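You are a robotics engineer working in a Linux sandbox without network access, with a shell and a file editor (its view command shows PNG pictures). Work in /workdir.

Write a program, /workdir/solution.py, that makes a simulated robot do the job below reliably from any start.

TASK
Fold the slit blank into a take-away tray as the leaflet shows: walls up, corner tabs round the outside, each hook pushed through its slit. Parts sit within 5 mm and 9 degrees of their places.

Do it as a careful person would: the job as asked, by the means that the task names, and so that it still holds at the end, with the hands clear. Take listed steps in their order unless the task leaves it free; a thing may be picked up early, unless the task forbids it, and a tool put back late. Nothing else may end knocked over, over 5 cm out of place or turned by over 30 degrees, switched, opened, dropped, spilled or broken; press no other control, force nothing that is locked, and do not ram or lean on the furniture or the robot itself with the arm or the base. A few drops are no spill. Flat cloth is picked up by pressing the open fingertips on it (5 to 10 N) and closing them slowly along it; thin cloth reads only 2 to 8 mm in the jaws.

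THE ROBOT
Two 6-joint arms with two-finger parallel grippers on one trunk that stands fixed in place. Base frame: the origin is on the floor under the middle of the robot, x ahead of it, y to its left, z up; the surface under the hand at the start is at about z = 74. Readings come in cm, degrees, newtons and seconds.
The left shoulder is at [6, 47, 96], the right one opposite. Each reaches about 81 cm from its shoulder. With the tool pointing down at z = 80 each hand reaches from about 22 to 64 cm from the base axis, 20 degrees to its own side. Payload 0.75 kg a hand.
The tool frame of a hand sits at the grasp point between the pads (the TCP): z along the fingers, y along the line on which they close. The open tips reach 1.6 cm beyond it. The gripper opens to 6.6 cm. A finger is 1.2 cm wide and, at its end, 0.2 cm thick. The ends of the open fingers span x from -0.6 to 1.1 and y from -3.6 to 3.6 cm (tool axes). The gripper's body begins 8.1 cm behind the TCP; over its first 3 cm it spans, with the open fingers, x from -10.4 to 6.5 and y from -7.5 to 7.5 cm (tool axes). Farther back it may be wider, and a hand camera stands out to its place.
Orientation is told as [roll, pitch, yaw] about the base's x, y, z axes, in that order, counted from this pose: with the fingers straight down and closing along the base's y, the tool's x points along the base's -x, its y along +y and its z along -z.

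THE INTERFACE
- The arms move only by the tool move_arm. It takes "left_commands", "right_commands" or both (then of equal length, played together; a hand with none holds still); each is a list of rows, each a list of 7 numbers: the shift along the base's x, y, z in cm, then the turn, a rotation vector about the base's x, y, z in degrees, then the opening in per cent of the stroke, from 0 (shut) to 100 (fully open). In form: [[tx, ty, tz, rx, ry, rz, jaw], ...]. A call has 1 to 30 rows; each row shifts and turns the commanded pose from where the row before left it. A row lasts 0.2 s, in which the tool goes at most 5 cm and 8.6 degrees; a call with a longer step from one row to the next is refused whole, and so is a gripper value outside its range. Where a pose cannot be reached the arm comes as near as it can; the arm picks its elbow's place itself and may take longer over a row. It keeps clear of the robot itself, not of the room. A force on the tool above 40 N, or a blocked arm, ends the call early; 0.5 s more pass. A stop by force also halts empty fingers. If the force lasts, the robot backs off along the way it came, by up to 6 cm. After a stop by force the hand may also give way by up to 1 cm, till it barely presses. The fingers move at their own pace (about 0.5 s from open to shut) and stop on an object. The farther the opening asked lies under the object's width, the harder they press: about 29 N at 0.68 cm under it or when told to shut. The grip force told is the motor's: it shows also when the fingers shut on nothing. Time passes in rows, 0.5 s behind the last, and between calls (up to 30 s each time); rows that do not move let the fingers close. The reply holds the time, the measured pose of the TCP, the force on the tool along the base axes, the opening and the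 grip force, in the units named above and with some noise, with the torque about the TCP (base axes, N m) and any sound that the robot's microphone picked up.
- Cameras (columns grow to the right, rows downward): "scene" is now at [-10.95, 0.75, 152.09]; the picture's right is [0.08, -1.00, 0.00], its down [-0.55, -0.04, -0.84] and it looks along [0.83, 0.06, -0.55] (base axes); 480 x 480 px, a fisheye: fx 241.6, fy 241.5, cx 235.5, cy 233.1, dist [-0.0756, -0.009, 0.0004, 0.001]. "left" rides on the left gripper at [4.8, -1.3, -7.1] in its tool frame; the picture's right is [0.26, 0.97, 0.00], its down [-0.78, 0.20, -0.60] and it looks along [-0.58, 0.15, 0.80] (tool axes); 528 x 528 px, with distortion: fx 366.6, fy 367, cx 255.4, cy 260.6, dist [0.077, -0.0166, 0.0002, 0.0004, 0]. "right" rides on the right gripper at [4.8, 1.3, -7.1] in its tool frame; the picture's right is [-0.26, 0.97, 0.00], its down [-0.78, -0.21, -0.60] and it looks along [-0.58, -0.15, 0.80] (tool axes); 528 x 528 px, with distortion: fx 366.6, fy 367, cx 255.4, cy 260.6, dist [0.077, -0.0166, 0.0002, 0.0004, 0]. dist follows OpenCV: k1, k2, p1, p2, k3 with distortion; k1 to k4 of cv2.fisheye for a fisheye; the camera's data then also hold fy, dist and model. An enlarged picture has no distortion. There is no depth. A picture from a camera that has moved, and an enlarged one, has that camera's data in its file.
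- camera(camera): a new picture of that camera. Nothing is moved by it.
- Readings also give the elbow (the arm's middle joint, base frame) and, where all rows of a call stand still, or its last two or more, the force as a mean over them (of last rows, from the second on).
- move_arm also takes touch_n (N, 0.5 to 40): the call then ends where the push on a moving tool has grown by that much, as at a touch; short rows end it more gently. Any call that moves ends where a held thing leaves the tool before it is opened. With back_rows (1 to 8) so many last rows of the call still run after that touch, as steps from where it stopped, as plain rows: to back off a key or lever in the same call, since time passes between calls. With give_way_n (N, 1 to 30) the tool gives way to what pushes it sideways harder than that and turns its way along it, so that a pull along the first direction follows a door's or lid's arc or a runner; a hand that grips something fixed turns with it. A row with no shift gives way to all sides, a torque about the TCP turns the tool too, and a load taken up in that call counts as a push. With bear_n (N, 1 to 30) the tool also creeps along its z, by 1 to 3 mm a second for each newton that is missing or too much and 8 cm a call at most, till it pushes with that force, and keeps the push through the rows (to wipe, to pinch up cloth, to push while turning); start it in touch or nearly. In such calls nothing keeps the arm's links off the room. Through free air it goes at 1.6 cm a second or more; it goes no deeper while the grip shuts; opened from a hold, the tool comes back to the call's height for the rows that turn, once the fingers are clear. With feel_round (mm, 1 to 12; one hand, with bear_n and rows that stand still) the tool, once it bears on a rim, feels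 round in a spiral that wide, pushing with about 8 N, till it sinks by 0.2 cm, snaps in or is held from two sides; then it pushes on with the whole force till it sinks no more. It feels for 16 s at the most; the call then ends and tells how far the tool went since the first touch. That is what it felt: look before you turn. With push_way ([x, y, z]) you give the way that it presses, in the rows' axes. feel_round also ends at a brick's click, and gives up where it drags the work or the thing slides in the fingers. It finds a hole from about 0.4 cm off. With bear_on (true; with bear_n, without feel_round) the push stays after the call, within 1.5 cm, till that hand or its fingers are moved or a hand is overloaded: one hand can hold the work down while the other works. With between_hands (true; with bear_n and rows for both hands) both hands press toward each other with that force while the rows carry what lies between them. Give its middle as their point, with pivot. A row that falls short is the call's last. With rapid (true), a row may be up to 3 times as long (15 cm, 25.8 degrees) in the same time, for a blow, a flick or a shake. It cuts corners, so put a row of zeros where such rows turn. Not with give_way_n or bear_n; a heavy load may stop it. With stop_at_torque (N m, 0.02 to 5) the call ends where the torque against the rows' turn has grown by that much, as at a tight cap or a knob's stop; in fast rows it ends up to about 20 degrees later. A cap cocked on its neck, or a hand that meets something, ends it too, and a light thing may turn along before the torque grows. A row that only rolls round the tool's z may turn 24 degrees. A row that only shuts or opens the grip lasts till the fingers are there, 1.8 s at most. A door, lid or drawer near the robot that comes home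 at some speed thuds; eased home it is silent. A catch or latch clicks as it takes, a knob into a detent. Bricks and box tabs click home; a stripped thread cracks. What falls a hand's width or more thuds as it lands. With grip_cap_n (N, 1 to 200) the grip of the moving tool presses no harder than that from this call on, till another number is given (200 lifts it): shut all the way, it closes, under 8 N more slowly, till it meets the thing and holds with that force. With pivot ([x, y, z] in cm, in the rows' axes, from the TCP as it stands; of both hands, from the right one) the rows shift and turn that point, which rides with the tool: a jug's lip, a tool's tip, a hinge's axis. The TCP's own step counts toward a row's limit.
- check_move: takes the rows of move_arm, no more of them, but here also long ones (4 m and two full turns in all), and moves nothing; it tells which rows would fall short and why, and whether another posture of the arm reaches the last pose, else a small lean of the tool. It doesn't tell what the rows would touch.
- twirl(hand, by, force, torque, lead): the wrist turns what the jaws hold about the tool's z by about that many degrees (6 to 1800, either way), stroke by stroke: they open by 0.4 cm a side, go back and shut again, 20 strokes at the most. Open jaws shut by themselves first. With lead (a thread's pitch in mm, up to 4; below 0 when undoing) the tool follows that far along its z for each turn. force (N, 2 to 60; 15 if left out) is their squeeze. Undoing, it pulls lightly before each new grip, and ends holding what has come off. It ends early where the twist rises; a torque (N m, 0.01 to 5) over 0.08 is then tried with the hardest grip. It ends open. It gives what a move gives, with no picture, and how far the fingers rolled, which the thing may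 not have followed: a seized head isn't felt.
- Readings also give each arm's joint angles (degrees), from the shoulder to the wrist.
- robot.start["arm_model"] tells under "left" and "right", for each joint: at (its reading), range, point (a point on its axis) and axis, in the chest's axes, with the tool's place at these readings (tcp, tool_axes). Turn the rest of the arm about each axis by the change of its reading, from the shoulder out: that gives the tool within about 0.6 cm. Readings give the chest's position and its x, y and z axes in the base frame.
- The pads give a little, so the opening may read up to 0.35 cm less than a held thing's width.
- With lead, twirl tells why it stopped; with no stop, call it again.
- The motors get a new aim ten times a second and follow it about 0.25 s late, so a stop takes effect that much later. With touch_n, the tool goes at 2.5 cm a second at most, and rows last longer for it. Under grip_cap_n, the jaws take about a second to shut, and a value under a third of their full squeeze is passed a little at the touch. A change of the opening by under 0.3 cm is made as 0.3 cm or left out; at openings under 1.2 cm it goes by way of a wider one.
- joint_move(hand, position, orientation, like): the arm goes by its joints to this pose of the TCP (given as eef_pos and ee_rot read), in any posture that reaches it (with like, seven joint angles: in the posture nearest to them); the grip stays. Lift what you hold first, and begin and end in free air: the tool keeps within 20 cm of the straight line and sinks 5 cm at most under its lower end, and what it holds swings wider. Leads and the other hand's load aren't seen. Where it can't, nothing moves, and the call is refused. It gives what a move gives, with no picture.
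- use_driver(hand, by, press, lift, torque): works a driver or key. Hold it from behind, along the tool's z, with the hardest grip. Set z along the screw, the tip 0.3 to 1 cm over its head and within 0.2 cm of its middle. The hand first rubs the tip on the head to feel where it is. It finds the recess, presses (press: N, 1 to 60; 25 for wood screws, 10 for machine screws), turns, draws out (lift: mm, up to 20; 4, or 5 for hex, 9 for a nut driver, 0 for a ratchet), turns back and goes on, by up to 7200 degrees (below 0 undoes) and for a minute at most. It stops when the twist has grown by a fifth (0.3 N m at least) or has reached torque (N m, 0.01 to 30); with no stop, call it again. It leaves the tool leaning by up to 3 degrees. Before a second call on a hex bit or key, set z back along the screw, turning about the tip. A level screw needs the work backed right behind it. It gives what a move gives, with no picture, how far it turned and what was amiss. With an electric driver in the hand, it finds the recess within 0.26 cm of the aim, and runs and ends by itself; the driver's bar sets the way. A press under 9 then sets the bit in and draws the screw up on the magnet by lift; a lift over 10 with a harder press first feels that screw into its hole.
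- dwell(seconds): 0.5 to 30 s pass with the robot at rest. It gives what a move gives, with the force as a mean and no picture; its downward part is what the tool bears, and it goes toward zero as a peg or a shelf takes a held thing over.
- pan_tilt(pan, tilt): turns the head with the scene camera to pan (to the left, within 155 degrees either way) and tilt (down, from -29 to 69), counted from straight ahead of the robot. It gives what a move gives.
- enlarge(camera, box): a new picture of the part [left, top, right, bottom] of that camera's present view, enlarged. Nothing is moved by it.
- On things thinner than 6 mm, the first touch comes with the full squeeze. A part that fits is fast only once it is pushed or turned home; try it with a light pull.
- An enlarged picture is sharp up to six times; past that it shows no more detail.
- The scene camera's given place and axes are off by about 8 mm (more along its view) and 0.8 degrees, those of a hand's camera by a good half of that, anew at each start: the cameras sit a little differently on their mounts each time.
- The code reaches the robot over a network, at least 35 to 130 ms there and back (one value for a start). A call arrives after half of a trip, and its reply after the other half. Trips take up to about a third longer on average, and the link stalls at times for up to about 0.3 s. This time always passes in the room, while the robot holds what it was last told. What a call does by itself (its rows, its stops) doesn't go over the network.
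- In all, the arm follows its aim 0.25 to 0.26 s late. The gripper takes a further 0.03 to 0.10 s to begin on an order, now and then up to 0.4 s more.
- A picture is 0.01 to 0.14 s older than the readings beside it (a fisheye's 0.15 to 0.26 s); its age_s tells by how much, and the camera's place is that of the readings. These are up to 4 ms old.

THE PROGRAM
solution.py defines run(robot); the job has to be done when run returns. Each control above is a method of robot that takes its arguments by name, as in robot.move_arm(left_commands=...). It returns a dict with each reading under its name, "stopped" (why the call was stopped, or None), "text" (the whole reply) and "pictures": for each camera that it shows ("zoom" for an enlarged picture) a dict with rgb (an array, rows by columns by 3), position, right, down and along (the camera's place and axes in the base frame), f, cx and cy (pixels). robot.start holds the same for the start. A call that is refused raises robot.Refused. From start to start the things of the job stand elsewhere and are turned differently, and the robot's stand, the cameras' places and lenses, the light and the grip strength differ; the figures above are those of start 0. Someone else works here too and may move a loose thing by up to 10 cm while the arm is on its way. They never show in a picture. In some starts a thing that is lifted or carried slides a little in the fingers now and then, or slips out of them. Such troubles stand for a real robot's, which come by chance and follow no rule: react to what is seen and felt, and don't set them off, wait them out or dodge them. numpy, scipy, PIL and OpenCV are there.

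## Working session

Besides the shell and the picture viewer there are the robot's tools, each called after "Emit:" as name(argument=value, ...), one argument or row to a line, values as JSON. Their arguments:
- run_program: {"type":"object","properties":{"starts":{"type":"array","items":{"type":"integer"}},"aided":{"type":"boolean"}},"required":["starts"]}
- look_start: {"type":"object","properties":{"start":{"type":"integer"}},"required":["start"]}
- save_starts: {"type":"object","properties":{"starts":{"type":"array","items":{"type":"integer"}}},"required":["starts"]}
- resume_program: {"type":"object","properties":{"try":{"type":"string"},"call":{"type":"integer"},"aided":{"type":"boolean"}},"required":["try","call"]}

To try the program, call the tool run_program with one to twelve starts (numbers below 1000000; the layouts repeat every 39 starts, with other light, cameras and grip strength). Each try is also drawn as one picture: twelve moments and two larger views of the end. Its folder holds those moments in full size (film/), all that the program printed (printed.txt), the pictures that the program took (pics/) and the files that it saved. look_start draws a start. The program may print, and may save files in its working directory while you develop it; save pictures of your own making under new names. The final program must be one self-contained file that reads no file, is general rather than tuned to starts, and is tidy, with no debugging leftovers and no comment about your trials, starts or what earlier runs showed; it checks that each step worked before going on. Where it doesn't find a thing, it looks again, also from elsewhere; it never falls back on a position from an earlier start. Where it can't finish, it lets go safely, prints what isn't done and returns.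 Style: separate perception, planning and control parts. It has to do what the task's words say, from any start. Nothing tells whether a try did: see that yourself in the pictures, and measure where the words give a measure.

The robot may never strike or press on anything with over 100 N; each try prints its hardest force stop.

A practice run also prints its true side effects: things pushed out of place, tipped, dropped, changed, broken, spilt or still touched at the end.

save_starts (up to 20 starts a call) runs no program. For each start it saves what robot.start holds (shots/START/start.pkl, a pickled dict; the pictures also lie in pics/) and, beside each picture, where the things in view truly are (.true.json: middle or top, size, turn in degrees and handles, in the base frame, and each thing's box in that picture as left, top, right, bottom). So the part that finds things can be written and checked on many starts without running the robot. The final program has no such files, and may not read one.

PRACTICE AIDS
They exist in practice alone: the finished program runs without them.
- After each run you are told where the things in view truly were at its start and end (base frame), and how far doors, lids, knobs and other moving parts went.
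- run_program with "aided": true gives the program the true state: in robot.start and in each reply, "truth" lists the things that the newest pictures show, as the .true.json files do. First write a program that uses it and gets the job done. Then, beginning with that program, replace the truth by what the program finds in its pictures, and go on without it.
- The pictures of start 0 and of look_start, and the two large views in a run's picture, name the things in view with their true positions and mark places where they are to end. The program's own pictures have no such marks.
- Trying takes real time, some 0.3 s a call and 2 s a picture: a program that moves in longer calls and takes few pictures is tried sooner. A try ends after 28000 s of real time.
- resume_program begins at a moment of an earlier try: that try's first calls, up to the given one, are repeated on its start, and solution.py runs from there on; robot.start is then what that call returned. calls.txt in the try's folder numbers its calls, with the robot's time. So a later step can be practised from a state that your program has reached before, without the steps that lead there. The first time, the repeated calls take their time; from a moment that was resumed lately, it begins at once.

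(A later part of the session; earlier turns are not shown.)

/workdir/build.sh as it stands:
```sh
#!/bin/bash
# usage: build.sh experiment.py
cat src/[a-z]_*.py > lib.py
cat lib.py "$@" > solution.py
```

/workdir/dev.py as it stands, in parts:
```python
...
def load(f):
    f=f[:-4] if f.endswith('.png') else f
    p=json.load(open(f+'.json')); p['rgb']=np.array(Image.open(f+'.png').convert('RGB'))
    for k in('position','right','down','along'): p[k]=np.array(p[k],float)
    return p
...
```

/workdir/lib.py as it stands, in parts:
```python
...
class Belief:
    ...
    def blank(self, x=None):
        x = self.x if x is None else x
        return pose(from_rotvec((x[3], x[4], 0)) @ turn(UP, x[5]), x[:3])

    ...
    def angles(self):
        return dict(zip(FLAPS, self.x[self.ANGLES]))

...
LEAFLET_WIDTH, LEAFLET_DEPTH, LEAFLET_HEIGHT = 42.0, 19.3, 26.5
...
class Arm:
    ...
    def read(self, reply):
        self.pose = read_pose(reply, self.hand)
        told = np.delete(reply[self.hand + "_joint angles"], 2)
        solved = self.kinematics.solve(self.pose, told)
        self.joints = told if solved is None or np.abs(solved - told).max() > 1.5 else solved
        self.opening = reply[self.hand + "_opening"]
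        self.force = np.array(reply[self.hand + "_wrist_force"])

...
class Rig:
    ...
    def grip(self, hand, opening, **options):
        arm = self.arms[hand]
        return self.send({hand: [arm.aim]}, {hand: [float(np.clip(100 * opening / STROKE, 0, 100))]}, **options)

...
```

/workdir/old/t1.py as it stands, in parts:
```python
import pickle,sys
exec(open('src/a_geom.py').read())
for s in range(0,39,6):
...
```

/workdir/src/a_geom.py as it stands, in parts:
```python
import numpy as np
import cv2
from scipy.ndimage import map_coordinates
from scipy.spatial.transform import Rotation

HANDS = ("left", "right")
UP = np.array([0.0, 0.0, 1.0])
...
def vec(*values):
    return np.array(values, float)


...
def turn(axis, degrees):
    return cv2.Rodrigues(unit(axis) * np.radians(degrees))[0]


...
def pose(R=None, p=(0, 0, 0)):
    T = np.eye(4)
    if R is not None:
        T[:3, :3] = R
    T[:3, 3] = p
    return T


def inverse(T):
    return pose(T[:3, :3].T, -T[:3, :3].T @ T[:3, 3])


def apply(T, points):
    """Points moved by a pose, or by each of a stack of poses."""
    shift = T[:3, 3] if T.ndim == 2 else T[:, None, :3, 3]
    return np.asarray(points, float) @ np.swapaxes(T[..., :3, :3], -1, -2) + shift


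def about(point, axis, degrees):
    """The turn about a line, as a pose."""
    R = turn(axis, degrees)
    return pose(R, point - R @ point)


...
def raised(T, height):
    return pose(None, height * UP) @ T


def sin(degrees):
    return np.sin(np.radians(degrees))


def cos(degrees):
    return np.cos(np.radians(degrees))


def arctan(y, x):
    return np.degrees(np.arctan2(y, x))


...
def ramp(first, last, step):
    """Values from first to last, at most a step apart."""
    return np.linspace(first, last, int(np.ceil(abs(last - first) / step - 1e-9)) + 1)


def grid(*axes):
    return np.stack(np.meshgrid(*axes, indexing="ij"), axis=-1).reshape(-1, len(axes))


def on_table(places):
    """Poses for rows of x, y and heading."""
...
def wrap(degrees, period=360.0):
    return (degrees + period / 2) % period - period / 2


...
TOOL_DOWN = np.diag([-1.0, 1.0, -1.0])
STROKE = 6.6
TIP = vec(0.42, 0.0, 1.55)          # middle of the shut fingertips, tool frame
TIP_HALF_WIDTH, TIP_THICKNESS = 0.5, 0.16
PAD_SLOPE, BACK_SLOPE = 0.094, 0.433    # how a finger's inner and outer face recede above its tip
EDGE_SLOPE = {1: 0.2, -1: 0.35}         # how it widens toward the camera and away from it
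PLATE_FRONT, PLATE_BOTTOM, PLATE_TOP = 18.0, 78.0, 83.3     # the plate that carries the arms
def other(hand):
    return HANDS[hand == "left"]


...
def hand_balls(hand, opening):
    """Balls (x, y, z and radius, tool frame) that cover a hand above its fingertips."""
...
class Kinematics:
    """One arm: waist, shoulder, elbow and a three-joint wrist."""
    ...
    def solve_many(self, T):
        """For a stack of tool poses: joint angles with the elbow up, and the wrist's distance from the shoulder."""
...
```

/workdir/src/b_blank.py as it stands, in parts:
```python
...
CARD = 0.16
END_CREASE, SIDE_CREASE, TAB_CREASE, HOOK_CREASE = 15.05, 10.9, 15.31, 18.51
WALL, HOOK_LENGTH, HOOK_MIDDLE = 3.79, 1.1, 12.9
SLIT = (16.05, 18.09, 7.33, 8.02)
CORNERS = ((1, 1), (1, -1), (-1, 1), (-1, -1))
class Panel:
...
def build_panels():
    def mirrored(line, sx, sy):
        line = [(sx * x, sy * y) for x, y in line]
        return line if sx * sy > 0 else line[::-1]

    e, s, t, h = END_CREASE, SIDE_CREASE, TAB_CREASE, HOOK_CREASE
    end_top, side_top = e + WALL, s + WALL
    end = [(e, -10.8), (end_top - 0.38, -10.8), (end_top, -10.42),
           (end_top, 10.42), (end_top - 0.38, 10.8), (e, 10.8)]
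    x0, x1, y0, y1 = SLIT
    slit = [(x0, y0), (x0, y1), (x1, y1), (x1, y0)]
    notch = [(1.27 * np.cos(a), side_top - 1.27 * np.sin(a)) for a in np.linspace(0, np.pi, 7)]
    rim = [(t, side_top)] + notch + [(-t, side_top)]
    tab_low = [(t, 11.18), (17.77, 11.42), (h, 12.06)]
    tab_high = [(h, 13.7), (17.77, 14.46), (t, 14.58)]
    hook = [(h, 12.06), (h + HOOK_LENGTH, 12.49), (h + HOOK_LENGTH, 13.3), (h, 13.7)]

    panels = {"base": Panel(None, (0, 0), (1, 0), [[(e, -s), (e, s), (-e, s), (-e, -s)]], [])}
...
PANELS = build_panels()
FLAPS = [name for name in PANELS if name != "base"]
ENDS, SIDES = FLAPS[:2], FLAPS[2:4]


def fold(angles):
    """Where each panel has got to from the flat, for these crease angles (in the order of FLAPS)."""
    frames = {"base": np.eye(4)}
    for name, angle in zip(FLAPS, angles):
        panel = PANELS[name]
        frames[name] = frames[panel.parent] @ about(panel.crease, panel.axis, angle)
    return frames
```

```bash
cd /workdir && cat > src/f_plan.py <<'E'


# ---------------------------------------------------------------- planning: what one hand does
# Poses are given in the blank's frame. A stance is a pose together with an opening of the jaws.

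CREASED = 22.0          # a wall that stands this steep can be taken by its faces
LOOK_HEIGHT = 6.5


def tool_at(spot, heading, lean=0.0, point=TIP):
    """The pose with a point of the tool on a spot, its camera toward the heading and its body leaning toward +x."""
    R = turn((0, 1, 0), lean) @ turn(UP, heading + 180) @ TOOL_DOWN
    return pose(R, np.asarray(spot, float) - R @ point)


def at_height(T, height):
    return raised(T, height - apply(T, TIP)[2])


def crease_frame(wall, along):
    """On the table under a wall's crease: x points outward, y along the crease."""
    panel = PANELS[wall]
    return pose(np.column_stack([panel.outward, -panel.axis, UP]), panel.crease * vec(1, 1, 0) - panel.axis * along)


def swing(wall, degrees):
    """The turn about a wall's crease, in the sense in which the wall goes up."""
    return about(PANELS[wall].crease, PANELS[wall].axis, degrees)


def springs_back_to(degrees):
    return 0.57 * degrees - 2


class Role:
    """One hand's part in a step."""
    drawback = 0.0
    bears_on_table = True

    def stances(self, angles):
        """The stances that span the motion; the first is the one in which the hand meets the blank."""
        raise NotImplementedError


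class Press(Role):
    """Shut fingertips on the base, to slide the blank."""

    def __init__(self, spot, heading, lean):
        outward = pose(turn(UP, 0 if spot[0] > 0 else 180), (*spot, CARD))
        self.pose = outward @ tool_at((0, 0, 0), heading, lean)
        self.drawback = lean / 100 + abs(spot[1]) / 50

    def stances(self, angles):
        return [(self.pose, 0), (at_height(self.pose, LOOK_HEIGHT), STROKE)]


class Pin(Role):
    """Shut fingertips that keep a wall flat on the table, close to its crease."""

    def __init__(self, wall, along, heading, lean):
        self.wall = wall
        self.pose = crease_frame(wall, along) @ tool_at((1.3 if heading == 180 else 1.1, 0, CARD), heading, lean)
        self.drawback = (15 - lean) / 40 + 0.3 * (heading == 180)

    def stances(self, angles):
        return [(self.pose, 0), (at_height(self.pose, LOOK_HEIGHT), STROKE)]


class Pinch(Role):
    """A light grip across the strip between a slit and the rim of a flat end wall."""
    WIDTH = END_HALF_WIDTH - SLIT[3]

    def __init__(self, wall, side):
        self.wall = wall
        frame = crease_frame(wall, side * (END_HALF_WIDTH - self.WIDTH / 2))
        self.holding = frame @ tool_at(((SLIT[0] + SLIT[1]) / 2 - END_CREASE, 0, 0), 0)

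    def stances(self, angles):
        return [(self.holding, self.WIDTH + 1), (at_height(self.holding, LOOK_HEIGHT), STROKE)]


class Clamp(Role):
    """The jaws shut round a creased wall and so stand it upright."""
    DEPTH, ALIGNED = 2.6, 84.0

    def __init__(self, wall, along, heading, lean=0.0):
        self.wall, self.frame, self.heading, self.lean = wall, crease_frame(wall, along), heading, lean
        self.holding = self.closing(90)[-1][0]
        self.drawback = abs(lean) / 8

    def closing(self, first):
        """Stances in which the outer pad carries the wall's rim and the inner tip touches its face."""
        last, stances = self.ALIGNED - self.lean, []
        first = min(first, last)
        up, out = vec(sin(self.lean), 0, cos(self.lean)), vec(cos(self.lean), 0, -sin(self.lean))
        shallow = min(self.DEPTH, WALL * sin(first + self.lean) - 0.14)
        for angle in ramp(first, last, 4.5):
            depth = np.interp(angle, (np.clip(first, 40, 79), 80), (shallow, self.DEPTH))
            rim = vec(WALL * cos(angle) + CARD / 2 * sin(angle), 0, WALL * sin(angle) + CARD / 2 * (1 - cos(angle)))
            gap = (depth * cos(angle + self.lean) + CARD) / sin(angle + self.lean) - PAD_SLOPE * depth
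            spot = rim - depth * up - (PAD_SLOPE * depth + gap / 2) * out
            stances.append((self.frame @ tool_at(spot, self.heading, self.lean), gap))
        return stances

    def stances(self, angles):
        T, gap = self.closing(angles[self.wall])[0]
        return [(T, gap + 1.6), (at_height(T, LOOK_HEIGHT), STROKE), (self.holding, 4.5)]


class Brace(Clamp):
    """A clamp that leans a side wall against the end walls."""
    LEAN = 8.0

    def stances(self, angles):
        return super().stances(angles) + [(swing(self.wall, self.LEAN + self.lean) @ self.holding, 4.5)]


class Lift(Role):
    """A grip that tips the whole blank up about the crease of a pinned wall."""

    def __init__(self, grip, wall, top, follow):
        self.grip, self.wall, self.top, self.follow = grip, wall, top, follow
        self.drawback = grip.drawback + (58 - top) / 16

    def lifted(self, T, angle):
        """Where a pose gets to with the blank; the hand takes only a share of the turn."""
        tip = apply(T, TIP)
        moved = apply(swing(self.wall, -angle), tip)
        return about(moved, PANELS[self.wall].axis, -angle * self.follow) @ pose(None, moved - tip) @ T

    def stances(self, angles):
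        gap = Pinch.WIDTH if isinstance(self.grip, Pinch) else 0
        return self.grip.stances(angles) + [(self.lifted(self.grip.holding, angle), gap)
                                            for angle in (10, 30, self.top)]


class Overfold(Role):
    """One finger of the open hand lays a wall right over, so that it springs back to upright."""
    LEAN, RADIUS, DEPTH = 12.0, 2.9, 1.1

    def __init__(self, wall, along, heading):
        self.wall, self.frame, self.heading = wall, crease_frame(wall, along), heading
        self.finger = TIP + vec(0, np.sign(heading) * STROKE / 2, 0)
        self.viewing = self.frame @ tool_at((-5, 0, LOOK_HEIGHT), heading, self.LEAN / 2)
        self.drawback = abs(along) / 20

    def pushing(self, angle, gap=0.0):
        if angle < 84 - self.LEAN:
            out = WALL * cos(angle) + CARD / 2 * sin(angle) - self.DEPTH * sin(self.LEAN + 5)
            height = max(0.3, WALL * sin(angle) + CARD / 2 - self.DEPTH * cos(self.LEAN + 5))
        else:
            out = self.RADIUS * cos(angle) + CARD / 2 * sin(angle)
            height = self.RADIUS * sin(angle) + CARD / 2 * (1 - cos(angle))
        return self.frame @ tool_at((out + gap, 0, height), self.heading, self.LEAN, self.finger)

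    def stances(self, angles):
        first = self.pushing(angles[self.wall], 1.3)
        return [(T, STROKE) for T in (first, at_height(first, LOOK_HEIGHT), self.pushing(170), self.viewing)]


class CornerRole(Role):
    """Work with an upright tool at the upright crease of a tab or a hook."""
    bears_on_table = False
    PART, HEIGHT, BEST_FACING = None, 0.0, 1

    def __init__(self, corner, facing):
        self.corner, self.facing = corner, facing
        self.flap, self.sense = (self.PART, *corner), -corner[0] * corner[1]
        self.drawback = 0.3 * (facing != self.BEST_FACING)

    def frame(self, angles):
        """On the table under the crease; x points along the panel that carries the flap."""
        panel = PANELS[self.flap]
        parent = fold(angles.values())[panel.parent]
        way = parent[:3, :3] @ panel.outward
        return pose(turn(UP, arctan(way[1], way[0])), apply(parent, panel.crease) * vec(1, 1, 0))

    def placed(self, angles, angle, contact, spin, offset):
        """The tool, spun toward the fold, at an offset (its own axes) from a contact given in the flap's axes."""
        spot = turn(UP, angle) @ vec(*contact, self.HEIGHT) + turn(UP, spin) @ vec(*offset, 0)
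        return self.frame(angles) @ tool_at(spot * vec(1, self.sense, 1), self.sense * spin + 90 - 90 * self.facing)


class Twist(CornerRole):
    """Takes a hook by its faces and turns it in."""
    PART, HEIGHT, BEST_FACING, TOP = "hook", 1.9, -1, 100.0

    def turning(self, angles, angle):
        return self.placed(angles, angle, (0.61 + 1.7 * EDGE_SLOPE[-self.facing], 0), angle, (0, 0))

    def stances(self, angles):
        first = self.turning(angles, angles[self.flap])
        return [(first, 3.5), (at_height(first, LOOK_HEIGHT), STROKE),
                (self.turning(angles, 55), 1.5), (self.turning(angles, self.TOP), 0)]


class Curl(CornerRole):
    """Folds a half-bent hook flat onto its tab, so that it springs back to square."""
    PART, HEIGHT, BEST_FACING, OPENING, CAUGHT = "hook", 1.7, -1, 1.45, 122.0

    def pushing(self, angles, angle, gap=0.0):
        depth, opening = 2.6 - self.HEIGHT, np.interp(angle, (self.CAUGHT, 180), (self.OPENING, 0))
        offset = TIP_HALF_WIDTH + EDGE_SLOPE[-self.facing] * depth, -opening / 2 - PAD_SLOPE * depth
        return self.placed(angles, angle, (0.72, -CARD / 2 - gap), np.interp(angle, (90, 125, 180), (-25, -12, 0)), offset)

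    def stances(self, angles):
        first = self.pushing(angles, angles[self.flap], 0.6)
        return [(first, self.OPENING), (at_height(first, LOOK_HEIGHT), STROKE), (self.pushing(angles, 180), 3)]


class Tuck(CornerRole):
    """Swings a tab round the end wall and squeezes the two together, which drives the hook through its slit."""
    PART, HEIGHT, BEST_FACING, OPENING = "tab", 2.2, 1, 5.0

    def pushing(self, angles, angle, gap=0.0, opening=OPENING):
        depth = 3.6 - self.HEIGHT
        offset = -TIP_HALF_WIDTH - EDGE_SLOPE[self.facing] * depth, opening / 2 + PAD_SLOPE * depth * (angle < 80)
        return self.placed(angles, angle, (2.35, -CARD / 2 - gap), 90 - 0.45 * (90 - angle), offset)

    def stances(self, angles):
        first = self.pushing(angles, angles[self.flap], 0.7)
        return [(first, self.OPENING), (at_height(first, LOOK_HEIGHT), STROKE),
                (self.pushing(angles, 90), self.OPENING), (self.pushing(angles, 90, opening=0), 4)]


# ---------------------------------------------------------------- planning: the steps and their order

def rim_points(angles):
    frames = fold(angles.values())
    return np.vstack([apply(frames[flap], PANELS[flap].rims[0][::2]) for flap in FLAPS])


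class Step:
    """Roles for the hand that holds and for the hand that works, and the room that the blank takes up meanwhile."""

    def __init__(self, name, holders, workers, angles, upright=None, tipped=None):
        self.name, self.holders, self.workers, self.angles = name, holders, workers, angles
        self.held_angles = {**angles, upright: 90.0} if upright else angles
        shapes = [rim_points(angles), rim_points(self.held_angles)]
        for angle in (10, 20, 35, 58) if tipped else ():
            shapes.append(apply(swing(tipped, -angle), rim_points({**self.held_angles, tipped: angle})))
        self.shape = np.vstack(shapes)


def clamps(kind, wall, alongs, angles):
    return [kind(wall, along, heading, lean) for along in alongs for heading in (90, -90)
            for lean in ((0, -3, -6) if wall in SIDES else (0,)) if angles[wall] + lean >= CREASED]


def creasing_steps(wall, angles):
    kind, k = wall
    name, opposite, tops = "crease the " + NAMES[wall], (kind, -k), (58, 52)
    reach = 5 if wall in ENDS else 8
    pins = [Pin(wall, along * share, heading, lean) for along in (-reach, 0, reach) for heading, lean, share in
            ((90, 15, 1), (-90, 15, 1), (90, 9, 1), (-90, 9, 1), (180, 4, 0.75))]
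    if wall in ENDS and angles[opposite] < CREASED:
        lifts = [Lift(Pinch(opposite, side), wall, top, 0.3) for side in (1, -1) for top in (54, 50)]
        return [Step(name, lifts, pins, angles, tipped=wall)]
    grips = clamps(Clamp, opposite, (-5, 0, 5) if wall in ENDS else (-8, -4, 4, 8), angles)
    steps = [Step(name, [Lift(grip, wall, top, 0) for grip in grips for top in tops], pins, angles, opposite, wall)]
    if wall in SIDES:
        grips = [grip for end in ENDS for grip in clamps(Clamp, end, [-5 * k * end[1]], angles)]
        lifts = [Lift(grip, wall, top, follow) for grip in grips for top in tops for follow in (1, 0.75, 0.5)]
        steps.insert(0, Step(name, lifts, pins, angles, tipped=wall))
    return steps


def overfolding_step(wall, angles):
    return Step("stand up the " + NAMES[wall], clamps(Clamp, ("end", -wall[1]), (0, -4, 4), angles),
                [Overfold(wall, along, heading) for along in (0, -4, 4) for heading in (90, -90)],
                angles, ("end", -wall[1]))


def raising_step(wall, angles):
    return Step("raise the " + NAMES[wall], clamps(Brace, wall, (-4, 4, -9, 9), angles), [], angles, wall)


def corner_step(corner, angles):
    wall, hook = ("side", corner[1]), angles[("hook", *corner)]
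    verb, kind = ("bend", Twist) if hook < 38 else ("square", Curl) if hook < 84 else ("push in", Tuck)
    alongs = corner[0] * corner[1] * vec(4, 8, -3)
    return Step("%s the %s" % (verb, NAMES[("hook", *corner)]), clamps(Brace, wall, alongs, angles),
                [kind(corner, facing) for facing in (1, -1)], angles, wall)


def locked(corner, angles):
    """Only its hook can keep a tab this far round."""
    return angles[("tab", *corner)] > 72 and angles["side", corner[1]] > 75


def open_steps(angles):
    """The steps that may come next, in groups; a later group is for when there is no room for the earlier ones."""
    loose = [corner for corner in sorted(CORNERS, key=lambda corner: -corner[1]) if not locked(corner, angles)]
    flat = [wall for wall in ENDS if angles[wall] < CREASED]
    low = [wall for wall in ENDS if angles[wall] < 85 and (wall[1], 1) in loose and (wall[1], -1) in loose]
    if low and not flat:
        return [[overfolding_step(wall, angles) for wall in low]]
    groups = [[step for wall in flat or SIDES if angles[wall] < CREASED for step in creasing_steps(wall, angles)]]
    if not flat:
        groups.append([raising_step(wall, angles) for wall in SIDES if CREASED <= angles[wall] < 40])
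        groups.append([corner_step(corner, angles) for corner in loose])
    return [group for group in groups if group]


# ---------------------------------------------------------------- planning: who does what, and where

Plan = namedtuple("Plan", "merit margin step place hand holder worker")


class Planner:
    """Chooses roles and a place for the blank that leave most room. Margins are in cm, beyond a safety gap."""
    REACH, HAND_GAP, LEAST_MARGIN, SLIDING_ERROR = 58.5, 2.0, -0.6, 0.8
    PLACES = grid(np.arange(27, 50.1, 1.0), np.arange(-14, 14.1, 2.0), np.arange(-120, -59, 6.0))

    def __init__(self, kinematics, room):
        self.kinematics, self.room = kinematics, room

    @staticmethod
    def balls(hand, stances):
        return np.vstack([np.c_[apply(T, balls[:, :3]), balls[:, 3]]
                          for T, opening in stances for balls in [hand_balls(hand, opening)]])

    def margins(self, hand, role, angles, frames):
        """For each pose of the blank: how far a role keeps from the arm's limits and from the things around."""
        stances = role.stances(angles)
        joints, reach = self.kinematics[hand].solve_many(frames[:, None] @ np.array([T for T, _ in stances]))
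        spin = joints[:, :1, 5] + wrap(joints[..., 5] - joints[:, :1, 5])
        margins = np.min([self.REACH - reach, (164 - np.abs(spin)) / 5, (joints[..., 4] - 15) / 5,
                          (110 - np.abs(joints[..., 3])) / 5], axis=(0, 2))
        if role.bears_on_table:
            margins = np.minimum(margins, self.room.table_margin(apply(frames, [apply(stances[0][0], TIP)]))[:, 0] - 1)
        balls, near = self.balls(hand, stances), margins > self.LEAST_MARGIN
        clear = self.room.clearance(apply(frames[near], balls[:, :3])) - balls[:, 3]
        margins[near] = np.minimum(margins[near], clear.min(axis=1))
        return margins, balls

    def gap(self, balls):
        """The margin between the two hands, whose arms must not cross."""
        left, right = balls["left"], balls["right"]
        apart = cdist(left[:, :3], right[:, :3]) - left[:, 3:] - right[:, 3]
        return min(apart.min() - self.HAND_GAP, right[:, 0].mean() - left[:, 0].mean() - 6)

    @staticmethod
    def merit(margin):
        return np.interp(margin, (-3, 0, 0.6, 3), (-9, 0, 0.5, 0.7))

    def cast(self, step, places, costs=0.0, error=0.0, holding=None):
        """The best plan for a step at one of these places, or None."""
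        frames = on_table(places)
        room = np.minimum(self.room.clearance(apply(frames, step.shape)).min(axis=1),
                          self.room.table_margin(frames[:, :3, 3]) - 7)
        if holding:
            room = np.full(len(places), np.inf)
        keep = room > self.LEAST_MARGIN
        places, frames, room, costs = places[keep], frames[keep], room[keep], np.broadcast_to(costs, keep.shape)[keep]
        best = None
        for hand in ([holding.hand] if holding else HANDS) if keep.any() else ():
            workers = [(role, *self.margins(other(hand), role, step.held_angles, frames)) for role in step.workers]
            for holder in [holding.holder] if holding else step.holders:
                held, balls = self.margins(hand, holder, step.angles, frames)
                held = room if holding else np.minimum(held, room)
                for worker, worked, other_balls in workers or [(None, np.inf, None)]:
                    margin = np.minimum(held, worked)
                    if worker and margin.max() > self.LEAST_MARGIN:
                        margin = np.minimum(margin, self.gap({hand: balls, other(hand): other_balls}) + error)
                    merit = self.merit(margin - error) - costs - holder.drawback - (worker.drawback if worker else 0)
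                    k = merit.argmax()
                    if margin[k] > self.LEAST_MARGIN + error / 2 and (best is None or merit[k] > best.merit):
                        best = Plan(merit[k], margin[k], step, places[k] if error else None, hand, holder, worker)
        return best

    def choose(self, groups, place, sliding_cost):
        """The plan for the next step; it names a place if the blank has to be slid there first."""
        costs = sliding_cost + np.linalg.norm((self.PLACES - place) * vec(1, 1, 0.3), axis=1) / 60
        found = []
        for steps in groups:
            plans = [plan for step in steps for plan in [self.cast(step, place[None])] if plan]
            if not any(plan.merit > 0.6 - sliding_cost for plan in plans):
                plans += [plan for step in steps for plan in [self.cast(step, self.PLACES, costs, self.SLIDING_ERROR)] if plan]
            if plans:
                found.append(max(plans, key=lambda plan: plan.merit))
                if found[-1].margin > 0:
                    break
        return max(found, key=lambda plan: plan.margin, default=None)

    def presses(self, angles, start, goal):
        """By hand, where to press so as to slide the blank between two places; one hand if only one reaches."""
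        options = {}
        for hand, k in zip(HANDS, (-1, 1)):
            roles = [Press((11.5 * k, y), heading, lean) for y in (0, -7, 7) for heading in (180, 90, -90)
                     for lean in (0, 10, 20)[:3 if angles["end", k] < 45 else 2]]
            rated = [(role, *self.margins(hand, role, angles, on_table([start, goal]))) for role in roles]
            options[hand] = [(self.merit(margin.min()) - role.drawback, role, balls)
                             for role, margin, balls in rated if margin.min() > self.LEAST_MARGIN]
        pairs = [(left[0] + right[0], {"left": left[1], "right": right[1]}) for left in options["left"]
                 for right in options["right"] if self.gap({"left": left[2], "right": right[2]}) > 0]
        singles = [(merit, {hand: role}) for hand in HANDS for merit, role, _ in options[hand]]
        return max(pairs or singles, key=lambda option: option[0], default=(0, {}))[1]
E
python3 - <<'E'
s=open('src/a_geom.py').read()
s=s.replace("import numpy as np\nimport cv2\nfrom scipy.ndimage import map_coordinates\n","import re\nfrom collections import Counter, namedtuple\n\nimport cv2\nimport numpy as np\nfrom scipy.ndimage import map_coordinates\nfrom scipy.spatial import ConvexHull\nfrom scipy.spatial.distance import cdist\n")
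open('src/a_geom.py','w').write(s)
s=open('src/b_blank.py').read()
s=s.replace("WALL, HOOK_LENGTH, HOOK_MIDDLE = 3.79, 1.1, 12.9","WALL, END_HALF_WIDTH, HOOK_LENGTH, HOOK_MIDDLE = 3.79, 10.8, 1.1, 12.9")
s=s.replace("""    end = [(e, -10.8), (end_top - 0.38, -10.8), (end_top, -10.42),
           (end_top, 10.42), (end_top - 0.38, 10.8), (e, 10.8)]
""","""    half_end = [(end_top, END_HALF_WIDTH - 0.38), (end_top - 0.38, END_HALF_WIDTH), (e, END_HALF_WIDTH)]
    end = mirrored(half_end, 1, -1) + half_end
""")
s=s.replace("""ENDS, SIDES = FLAPS[:2], FLAPS[2:4]
""","""ENDS, SIDES = FLAPS[:2], FLAPS[2:4]
NAMES = dict(zip(FLAPS, ["right end wall", "left end wall", "back side wall", "front side wall"] + [
    "%s %s %s" % (side, end, part) for part in ("tab", "hook") for end in ("right", "left") for side in ("back", "front")]))
""")
open('src/b_blank.py','w').write(s)
s=open('src/e_room.py').read()
s+='''

class Room:
    """What bounds the work: the robot's plate, the leaflet and the rim of the table."""
    PLATE_GAP, LEAFLET_GAP = vec(0.7, 0.3), 1.2

    def __init__(self):
        self.leaflet, self.table = None, None

    def extend_table(self, points):
        known = [] if self.table is None else [self.table.points[self.table.vertices]]
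        self.table = ConvexHull(np.vstack(known + [points[:, :2]]))

    def table_margin(self, points):
        sides = self.table.equations
        return -(points[..., :2] @ sides[:, :2].T + sides[:, 2]).max(axis=-1)

    def clearance(self, points):
        ahead = points[..., 0] - PLATE_FRONT - self.PLATE_GAP[0]
        beyond = np.maximum(points[..., 2] - PLATE_TOP, PLATE_BOTTOM - 0.7 - points[..., 2]) - self.PLATE_GAP[1]
        clear = np.where((ahead > 0) & (beyond > 0), np.hypot(ahead, 2 * beyond), np.maximum(ahead, 2 * beyond))
        if self.leaflet is None:
            return clear
        x, y, z = np.moveaxis(apply(inverse(on_table(self.leaflet)), points), -1, 0)
        slope = arctan(LEAFLET_DEPTH / 2, LEAFLET_HEIGHT)
        before = z * sin(slope) - (y + LEAFLET_DEPTH / 2) * cos(slope)
        outside = np.maximum(before, np.maximum(np.abs(x) - LEAFLET_WIDTH / 2, z - LEAFLET_HEIGHT) - 1)
        return np.minimum(clear, outside - self.LEAFLET_GAP)
'''
s=s.replace("np.hypot(ahead, 2 * beyond), np.maximum(ahead, 2 * beyond))","np.hypot(ahead, beyond), np.maximum(ahead, beyond))")
open('src/e_room.py','w').write(s)
E
cat > t2.py <<'E'
from lib import *
import pickle,sys,time
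np.set_printoptions(precision=1,suppress=True,linewidth=200)
LAY=pickle.load(open('layouts.pkl','rb'));st=pickle.load(open('shots/0/start.pkl','rb'));K={h:Kinematics(st,h) for h in HANDS}
def desc(r):
    if r is None: return '-'
    if isinstance(r,Lift): return desc(r.grip)+'^%d/%.2g'%(r.top,r.follow)
    n=type(r).__name__
    if isinstance(r,Clamp): return '%s(%s%+d,%.0f,%d,%d)'%(n,r.wall[0][0],r.wall[1],(inverse(crease_frame(r.wall,0))@r.frame)[1,3],r.heading,r.lean)
    if isinstance(r,CornerRole): return n+'%+d'%r.facing
    return n+'%.2f'%r.drawback
def sim(n,show):
    rng=np.random.default_rng(n);place,leaf,tb=LAY[n];room=Room();room.leaflet=leaf if leaf is not None else vec(70,0,-105)
    A=dict.fromkeys(FLAPS,0.);room.extend_table(tb);room.extend_table(apply(on_table(place),rim_points(A)));P=Planner(K,room)
    slides=0;cost=.8;worst=9;hold=None;t0=time.time();order='';draw=0
    while open_steps(A):
        p=None
        if hold and not locked(hold.worker.corner,A): p=P.cast(corner_step(hold.worker.corner,{**A,hold.holder.wall:90}),place[None],holding=hold)
        if p is None or p.margin<0: p=P.choose(open_steps(A),place,cost)
        hold=None
        if p is None: print(n,'STUCK',[s.name for g in open_steps(A) for s in g]);return
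        if show: print('  ',p.step.name,'m %.1f'%p.margin,p.place,p.hand,desc(p.holder),desc(p.worker))
        if p.place is not None:
            pr=P.presses(A,place,p.place);order+='_' if len(pr)==2 else '!%d'%len(pr)
            place=p.place+rng.normal(size=3)*(.3,.3,1);slides+=1;cost+=1.5;continue
        cost=.8;worst=min(worst,p.margin);w=p.worker;h=p.holder;g=getattr(h,'grip',h);draw=max(draw,g.drawback)
        if isinstance(g,Clamp): A[g.wall]=max(A[g.wall],50)
        if isinstance(w,Pin):
            A[w.wall]=springs_back_to(h.top-3);order+='c'+(w.wall[0][0] if w.wall in ENDS else 'BF'[w.wall[1]<0])
            if w.wall in ENDS: A['tab',w.wall[1],1]=A['tab',w.wall[1],-1]=25
        elif isinstance(w,Overfold): A[w.wall]=94;order+='o'
        elif w is None: order+='r'
        else:
            hold=p;A[w.flap]={Twist:53,Curl:94,Tuck:90}[type(w)];order+={Twist:'t',Curl:'u',Tuck:'k'}[type(w)]+("'" if w.drawback else '')
            if isinstance(w,Tuck): A[h.wall]=90
        if p.margin<0: order+='(%.1f)'%p.margin
    print(n,'slides',slides,'worst %.1f'%worst,'draw %.1f'%draw,order,'%.0fs'%(time.time()-t0),flush=True)
if __name__=='__main__':
    for n in map(int,sys.argv[2:]): sim(n,int(sys.argv[1]))
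E
./build.sh; OMP_NUM_THREADS=1 python3 t2.py 1 2
```

```text
   crease the right end wall m 2.9 [ 39.   6. -90.] left Pinch0.00^54/0.3 Pin0.00
   crease the right end wall m 2.8 None left Pinch0.00^54/0.3 Pin0.00
   crease the left end wall m 3.9 [ 38.  -8. -90.] right Clamp(e+1,-5,-90,0)^58/0 Pin0.00
   crease the left end wall m 3.3 None right Clamp(e+1,-5,90,0)^58/0 Pin0.00
   stand up the right end wall m 4.1 None left Clamp(e-1,0,90,0) Overfold0.00
   stand up the left end wall m 4.2 None right Clamp(e+1,0,90,0) Overfold0.00
   crease the front side wall m 3.0 [ 42.  -2. -78.] left Clamp(e-1,-5,90,0)^58/1 Pin0.00
   crease the front side wall m 3.0 None left Clamp(e-1,-5,90,0)^58/0.75 Pin0.00
   crease the back side wall m 1.3 [ 38.   2. -72.] right Clamp(s-1,8,-90,0)^58/0 Pin0.00
   crease the back side wall m 1.2 None right Clamp(s-1,8,-90,0)^58/0 Pin0.00
   raise the back side wall m 1.8 None left Brace(s+1,9,90,0) -
   bend the back right hook m 0.6 None left Brace(s+1,4,-90,0) Twist+1
   square the back right hook m 0.5 None left Brace(s+1,4,-90,0) Curl-1
   bend the front left hook m 3.9 [ 43.   0. -78.] right Brace(s-1,4,-90,0) Twist-1
   bend the front right hook m 3.2 None left Brace(s-1,-8,-90,0) Twist-1
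   square the front right hook m 5.6 None left Brace(s-1,-8,-90,0) Curl-1
   bend the front left hook m 4.0 None right Brace(s-1,4,-90,0) Twist-1
   square the front left hook m 1.9 None right Brace(s-1,4,-90,0) Curl-1
   push in the front left hook m 1.1 None right Brace(s-1,4,-90,0) Tuck+1
   push in the front right hook m 0.4 None left Brace(s-1,-8,90,0) Tuck+1
   push in the back right hook m 3.7 [ 35.   2. -84.] left Brace(s+1,8,-90,0) Tuck+1
   push in the back right hook m 3.9 None left Brace(s+1,8,-90,0) Tuck+1
   bend the back left hook m 0.7 None right Brace(s+1,-8,90,-3) Twist+1
   square the back left hook m 1.7 None right Brace(s+1,-8,90,-3) Curl-1
   push in the back left hook m 5.1 None right Brace(s+1,-8,90,-3) Tuck+1
2 slides 6 worst 0.4 draw 0.4 _ce_ceoo_cF_cBrt'u_tutukk_kt'uk 6s
```

```bash
cd /workdir && python3 - <<'E'
s=open('src/f_plan.py').read()
s=s.replace("""        groups.append([corner_step(corner, angles) for corner in loose])
""","""        groups += [[corner_step(corner, angles) for corner in loose if (angles[("hook", *corner)] > 20) == begun]
                   for begun in (True, False)]
""")
s=s.replace("sorted(CORNERS, key=lambda corner: -corner[1])","CORNERS")
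open('src/f_plan.py','w').write(s)
E
./build.sh; export OMP_NUM_THREADS=1; python3 t2.py 0 $(seq 0 2 38) > /tmp/a.txt & python3 t2.py 0 $(seq 1 2 38) > /tmp/b.txt; wait; sort -n /tmp/a.txt /tmp/b.txt
```

```text
0 slides 5 worst 0.2 draw 0.0 _ce_ceoocB_cFrrtuktu_kt'uk_t'uk 4s
1 slides 7 worst 0.1 draw 0.0 _ce_ceoo_cB_cFrrt'u'k_tu'k_t'uktu_k 4s
2 slides 7 worst 0.5 draw 0.0 _ce_ceoo_cF_cBrt'u_k_tuktuk_t'uk 6s
3 slides 6 worst 0.0 draw 0.4 _ce_ceoocB_cFrrt_uktuk_t'u'k'_t'uk 3s
4 slides 6 worst 0.3 draw 0.4 _ce_ceoocF_cBr_rtuktuk_t'uk_t'uk 5s
5 STUCK ['crease the right end wall', 'crease the left end wall']
6 slides 6 worst 0.2 draw 0.0 ce_ceoo_cF_cBrtu_ktuk_t'uk_t'uk 5s
7 slides 6 worst 0.0 draw 0.0 _ce_ceoocF_cBrt'u'_kt_uktuk_t'uk 5s
8 slides 5 worst 0.2 draw 0.4 ce_ceoo_cF_cBrtu'ktut'u_k_kt'uk 5s
9 slides 5 worst 0.3 draw 0.8 _ce_ceoocBcFr_rtuktu_t'u'k_kt'uk 4s
10 slides 4 worst 0.2 draw 0.0 ce_ceoocBcFr_rtuktuk_t'u_kt'uk 3s
11 slides 7 worst 0.5 draw 0.4 _ce_ceoo_cF_cBrtu_ktuk_t'u'_kt'uk 5s
12 slides 4 worst -0.0 draw 0.4 _ce_ceoocBcFr_rtuktukt'(-0.0)u_kt'uk 4s
13 slides 6 worst 0.6 draw 0.0 ce_ceoo_cF_cBr_rtuktuk_t'uk_t'uk 7s
14 STUCK ['crease the right end wall']
15 STUCK ['crease the right end wall', 'crease the left end wall']
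16 slides 6 worst 0.3 draw 0.4 _ce_ceoocF_cBr_rtuktuk_t'uk_t'uk 4s
17 slides 9 worst -0.2 draw 0.0 _ce_ce(-0.2)oocF_cBr_rtu'ktu__k_t'u'_k_t'uk(-0.1) 4s
18 slides 3 worst 0.3 draw 0.0 ceceoocF_cBr_rtuktuk_t'ukt'uk 3s
19 slides 4 worst 0.3 draw 0.4 ce_ceoocBcFr_rtuktuk_t'uk_t'uk 4s
20 slides 5 worst -0.1 draw 0.0 _ce_ceoocBcFr_rtu'kt'u'_ktu_t'ukk(-0.1) 3s
21 slides 6 worst 0.2 draw 0.8 _ce_ceoocF_cBr_rtu'ktu_kt'u'k_t'uk 4s
22 slides 4 worst 0.1 draw 0.8 ce_ceoocF_cBr_rtu'ktu_kt'ukt'u'k 3s
23 slides 6 worst 0.2 draw 0.4 _ce_ceoocB_cFrrtu_ktuk_t'u'k_t'uk 4s
24 slides 10 worst 1.0 draw 0.0 _ce_ceoo_cF_cBr_tu'ktu__k_t'u_k_t'uk 9s
25 slides 5 worst 0.3 draw 0.0 ce_ceoocF_cBr_rtuktuk_t'uk_t'uk 5s
26 slides 6 worst -0.1 draw 0.0 _ce_ce(-0.1)o(-0.1)o(-0.1)cF(-0.1)_cBr_rtu'ktu_t'u'k_t'uk(-0.1)k(-0.1) 4s
27 slides 6 worst 0.3 draw 0.4 _ce_ceoocF_cBr_rtuktuk_t'uk_t'uk 6s
28 slides 8 worst 0.5 draw 0.4 _ce_ceoo_cF_cBrt'u_ktuk_tuk_t'u_k 7s
29 slides 6 worst 0.3 draw 0.8 _ce_ceoocB_cFrrtu_ktuk_t'u'k_t'uk 4s
30 slides 6 worst 0.6 draw 0.0 ce_ceoo_cF_cBr_rtuktu_kt'uk_t'uk 6s
31 slides 7 worst 0.3 draw 0.0 _ce_ceoocB_cFr_rt'u'k_tu'k_tuk_t'uk 4s
32 slides 4 worst 0.1 draw 0.8 _ce_ceoocBcFr_rtu'ktu_kt'u'kt'uk 3s
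33 slides 6 worst 0.5 draw 0.0 ceceoocB_cFr_rtu_ktuk_t'u_k_t'uk 5s
34 slides 6 worst 0.5 draw 0.0 ce_ceoo_cF_cBr_rtuktu_kt'uk_t'uk 5s
35 slides 6 worst 0.6 draw 0.0 ce_ceoo_cF_cBrt_uktuk_t'uk_t'uk 6s
36 slides 5 worst 0.2 draw 0.4 _ce_ceoocBcFr_rtu'ktut'u_k_kt'uk 4s
37 slides 4 worst 0.1 draw 0.4 ce_ceoocF_cBr_rtuktukt'uk_t'uk 5s
38 slides 6 worst 0.4 draw 0.0 ce_ceoo_cF_cBr_rtuktu_kt'uk_t'uk 7s
```

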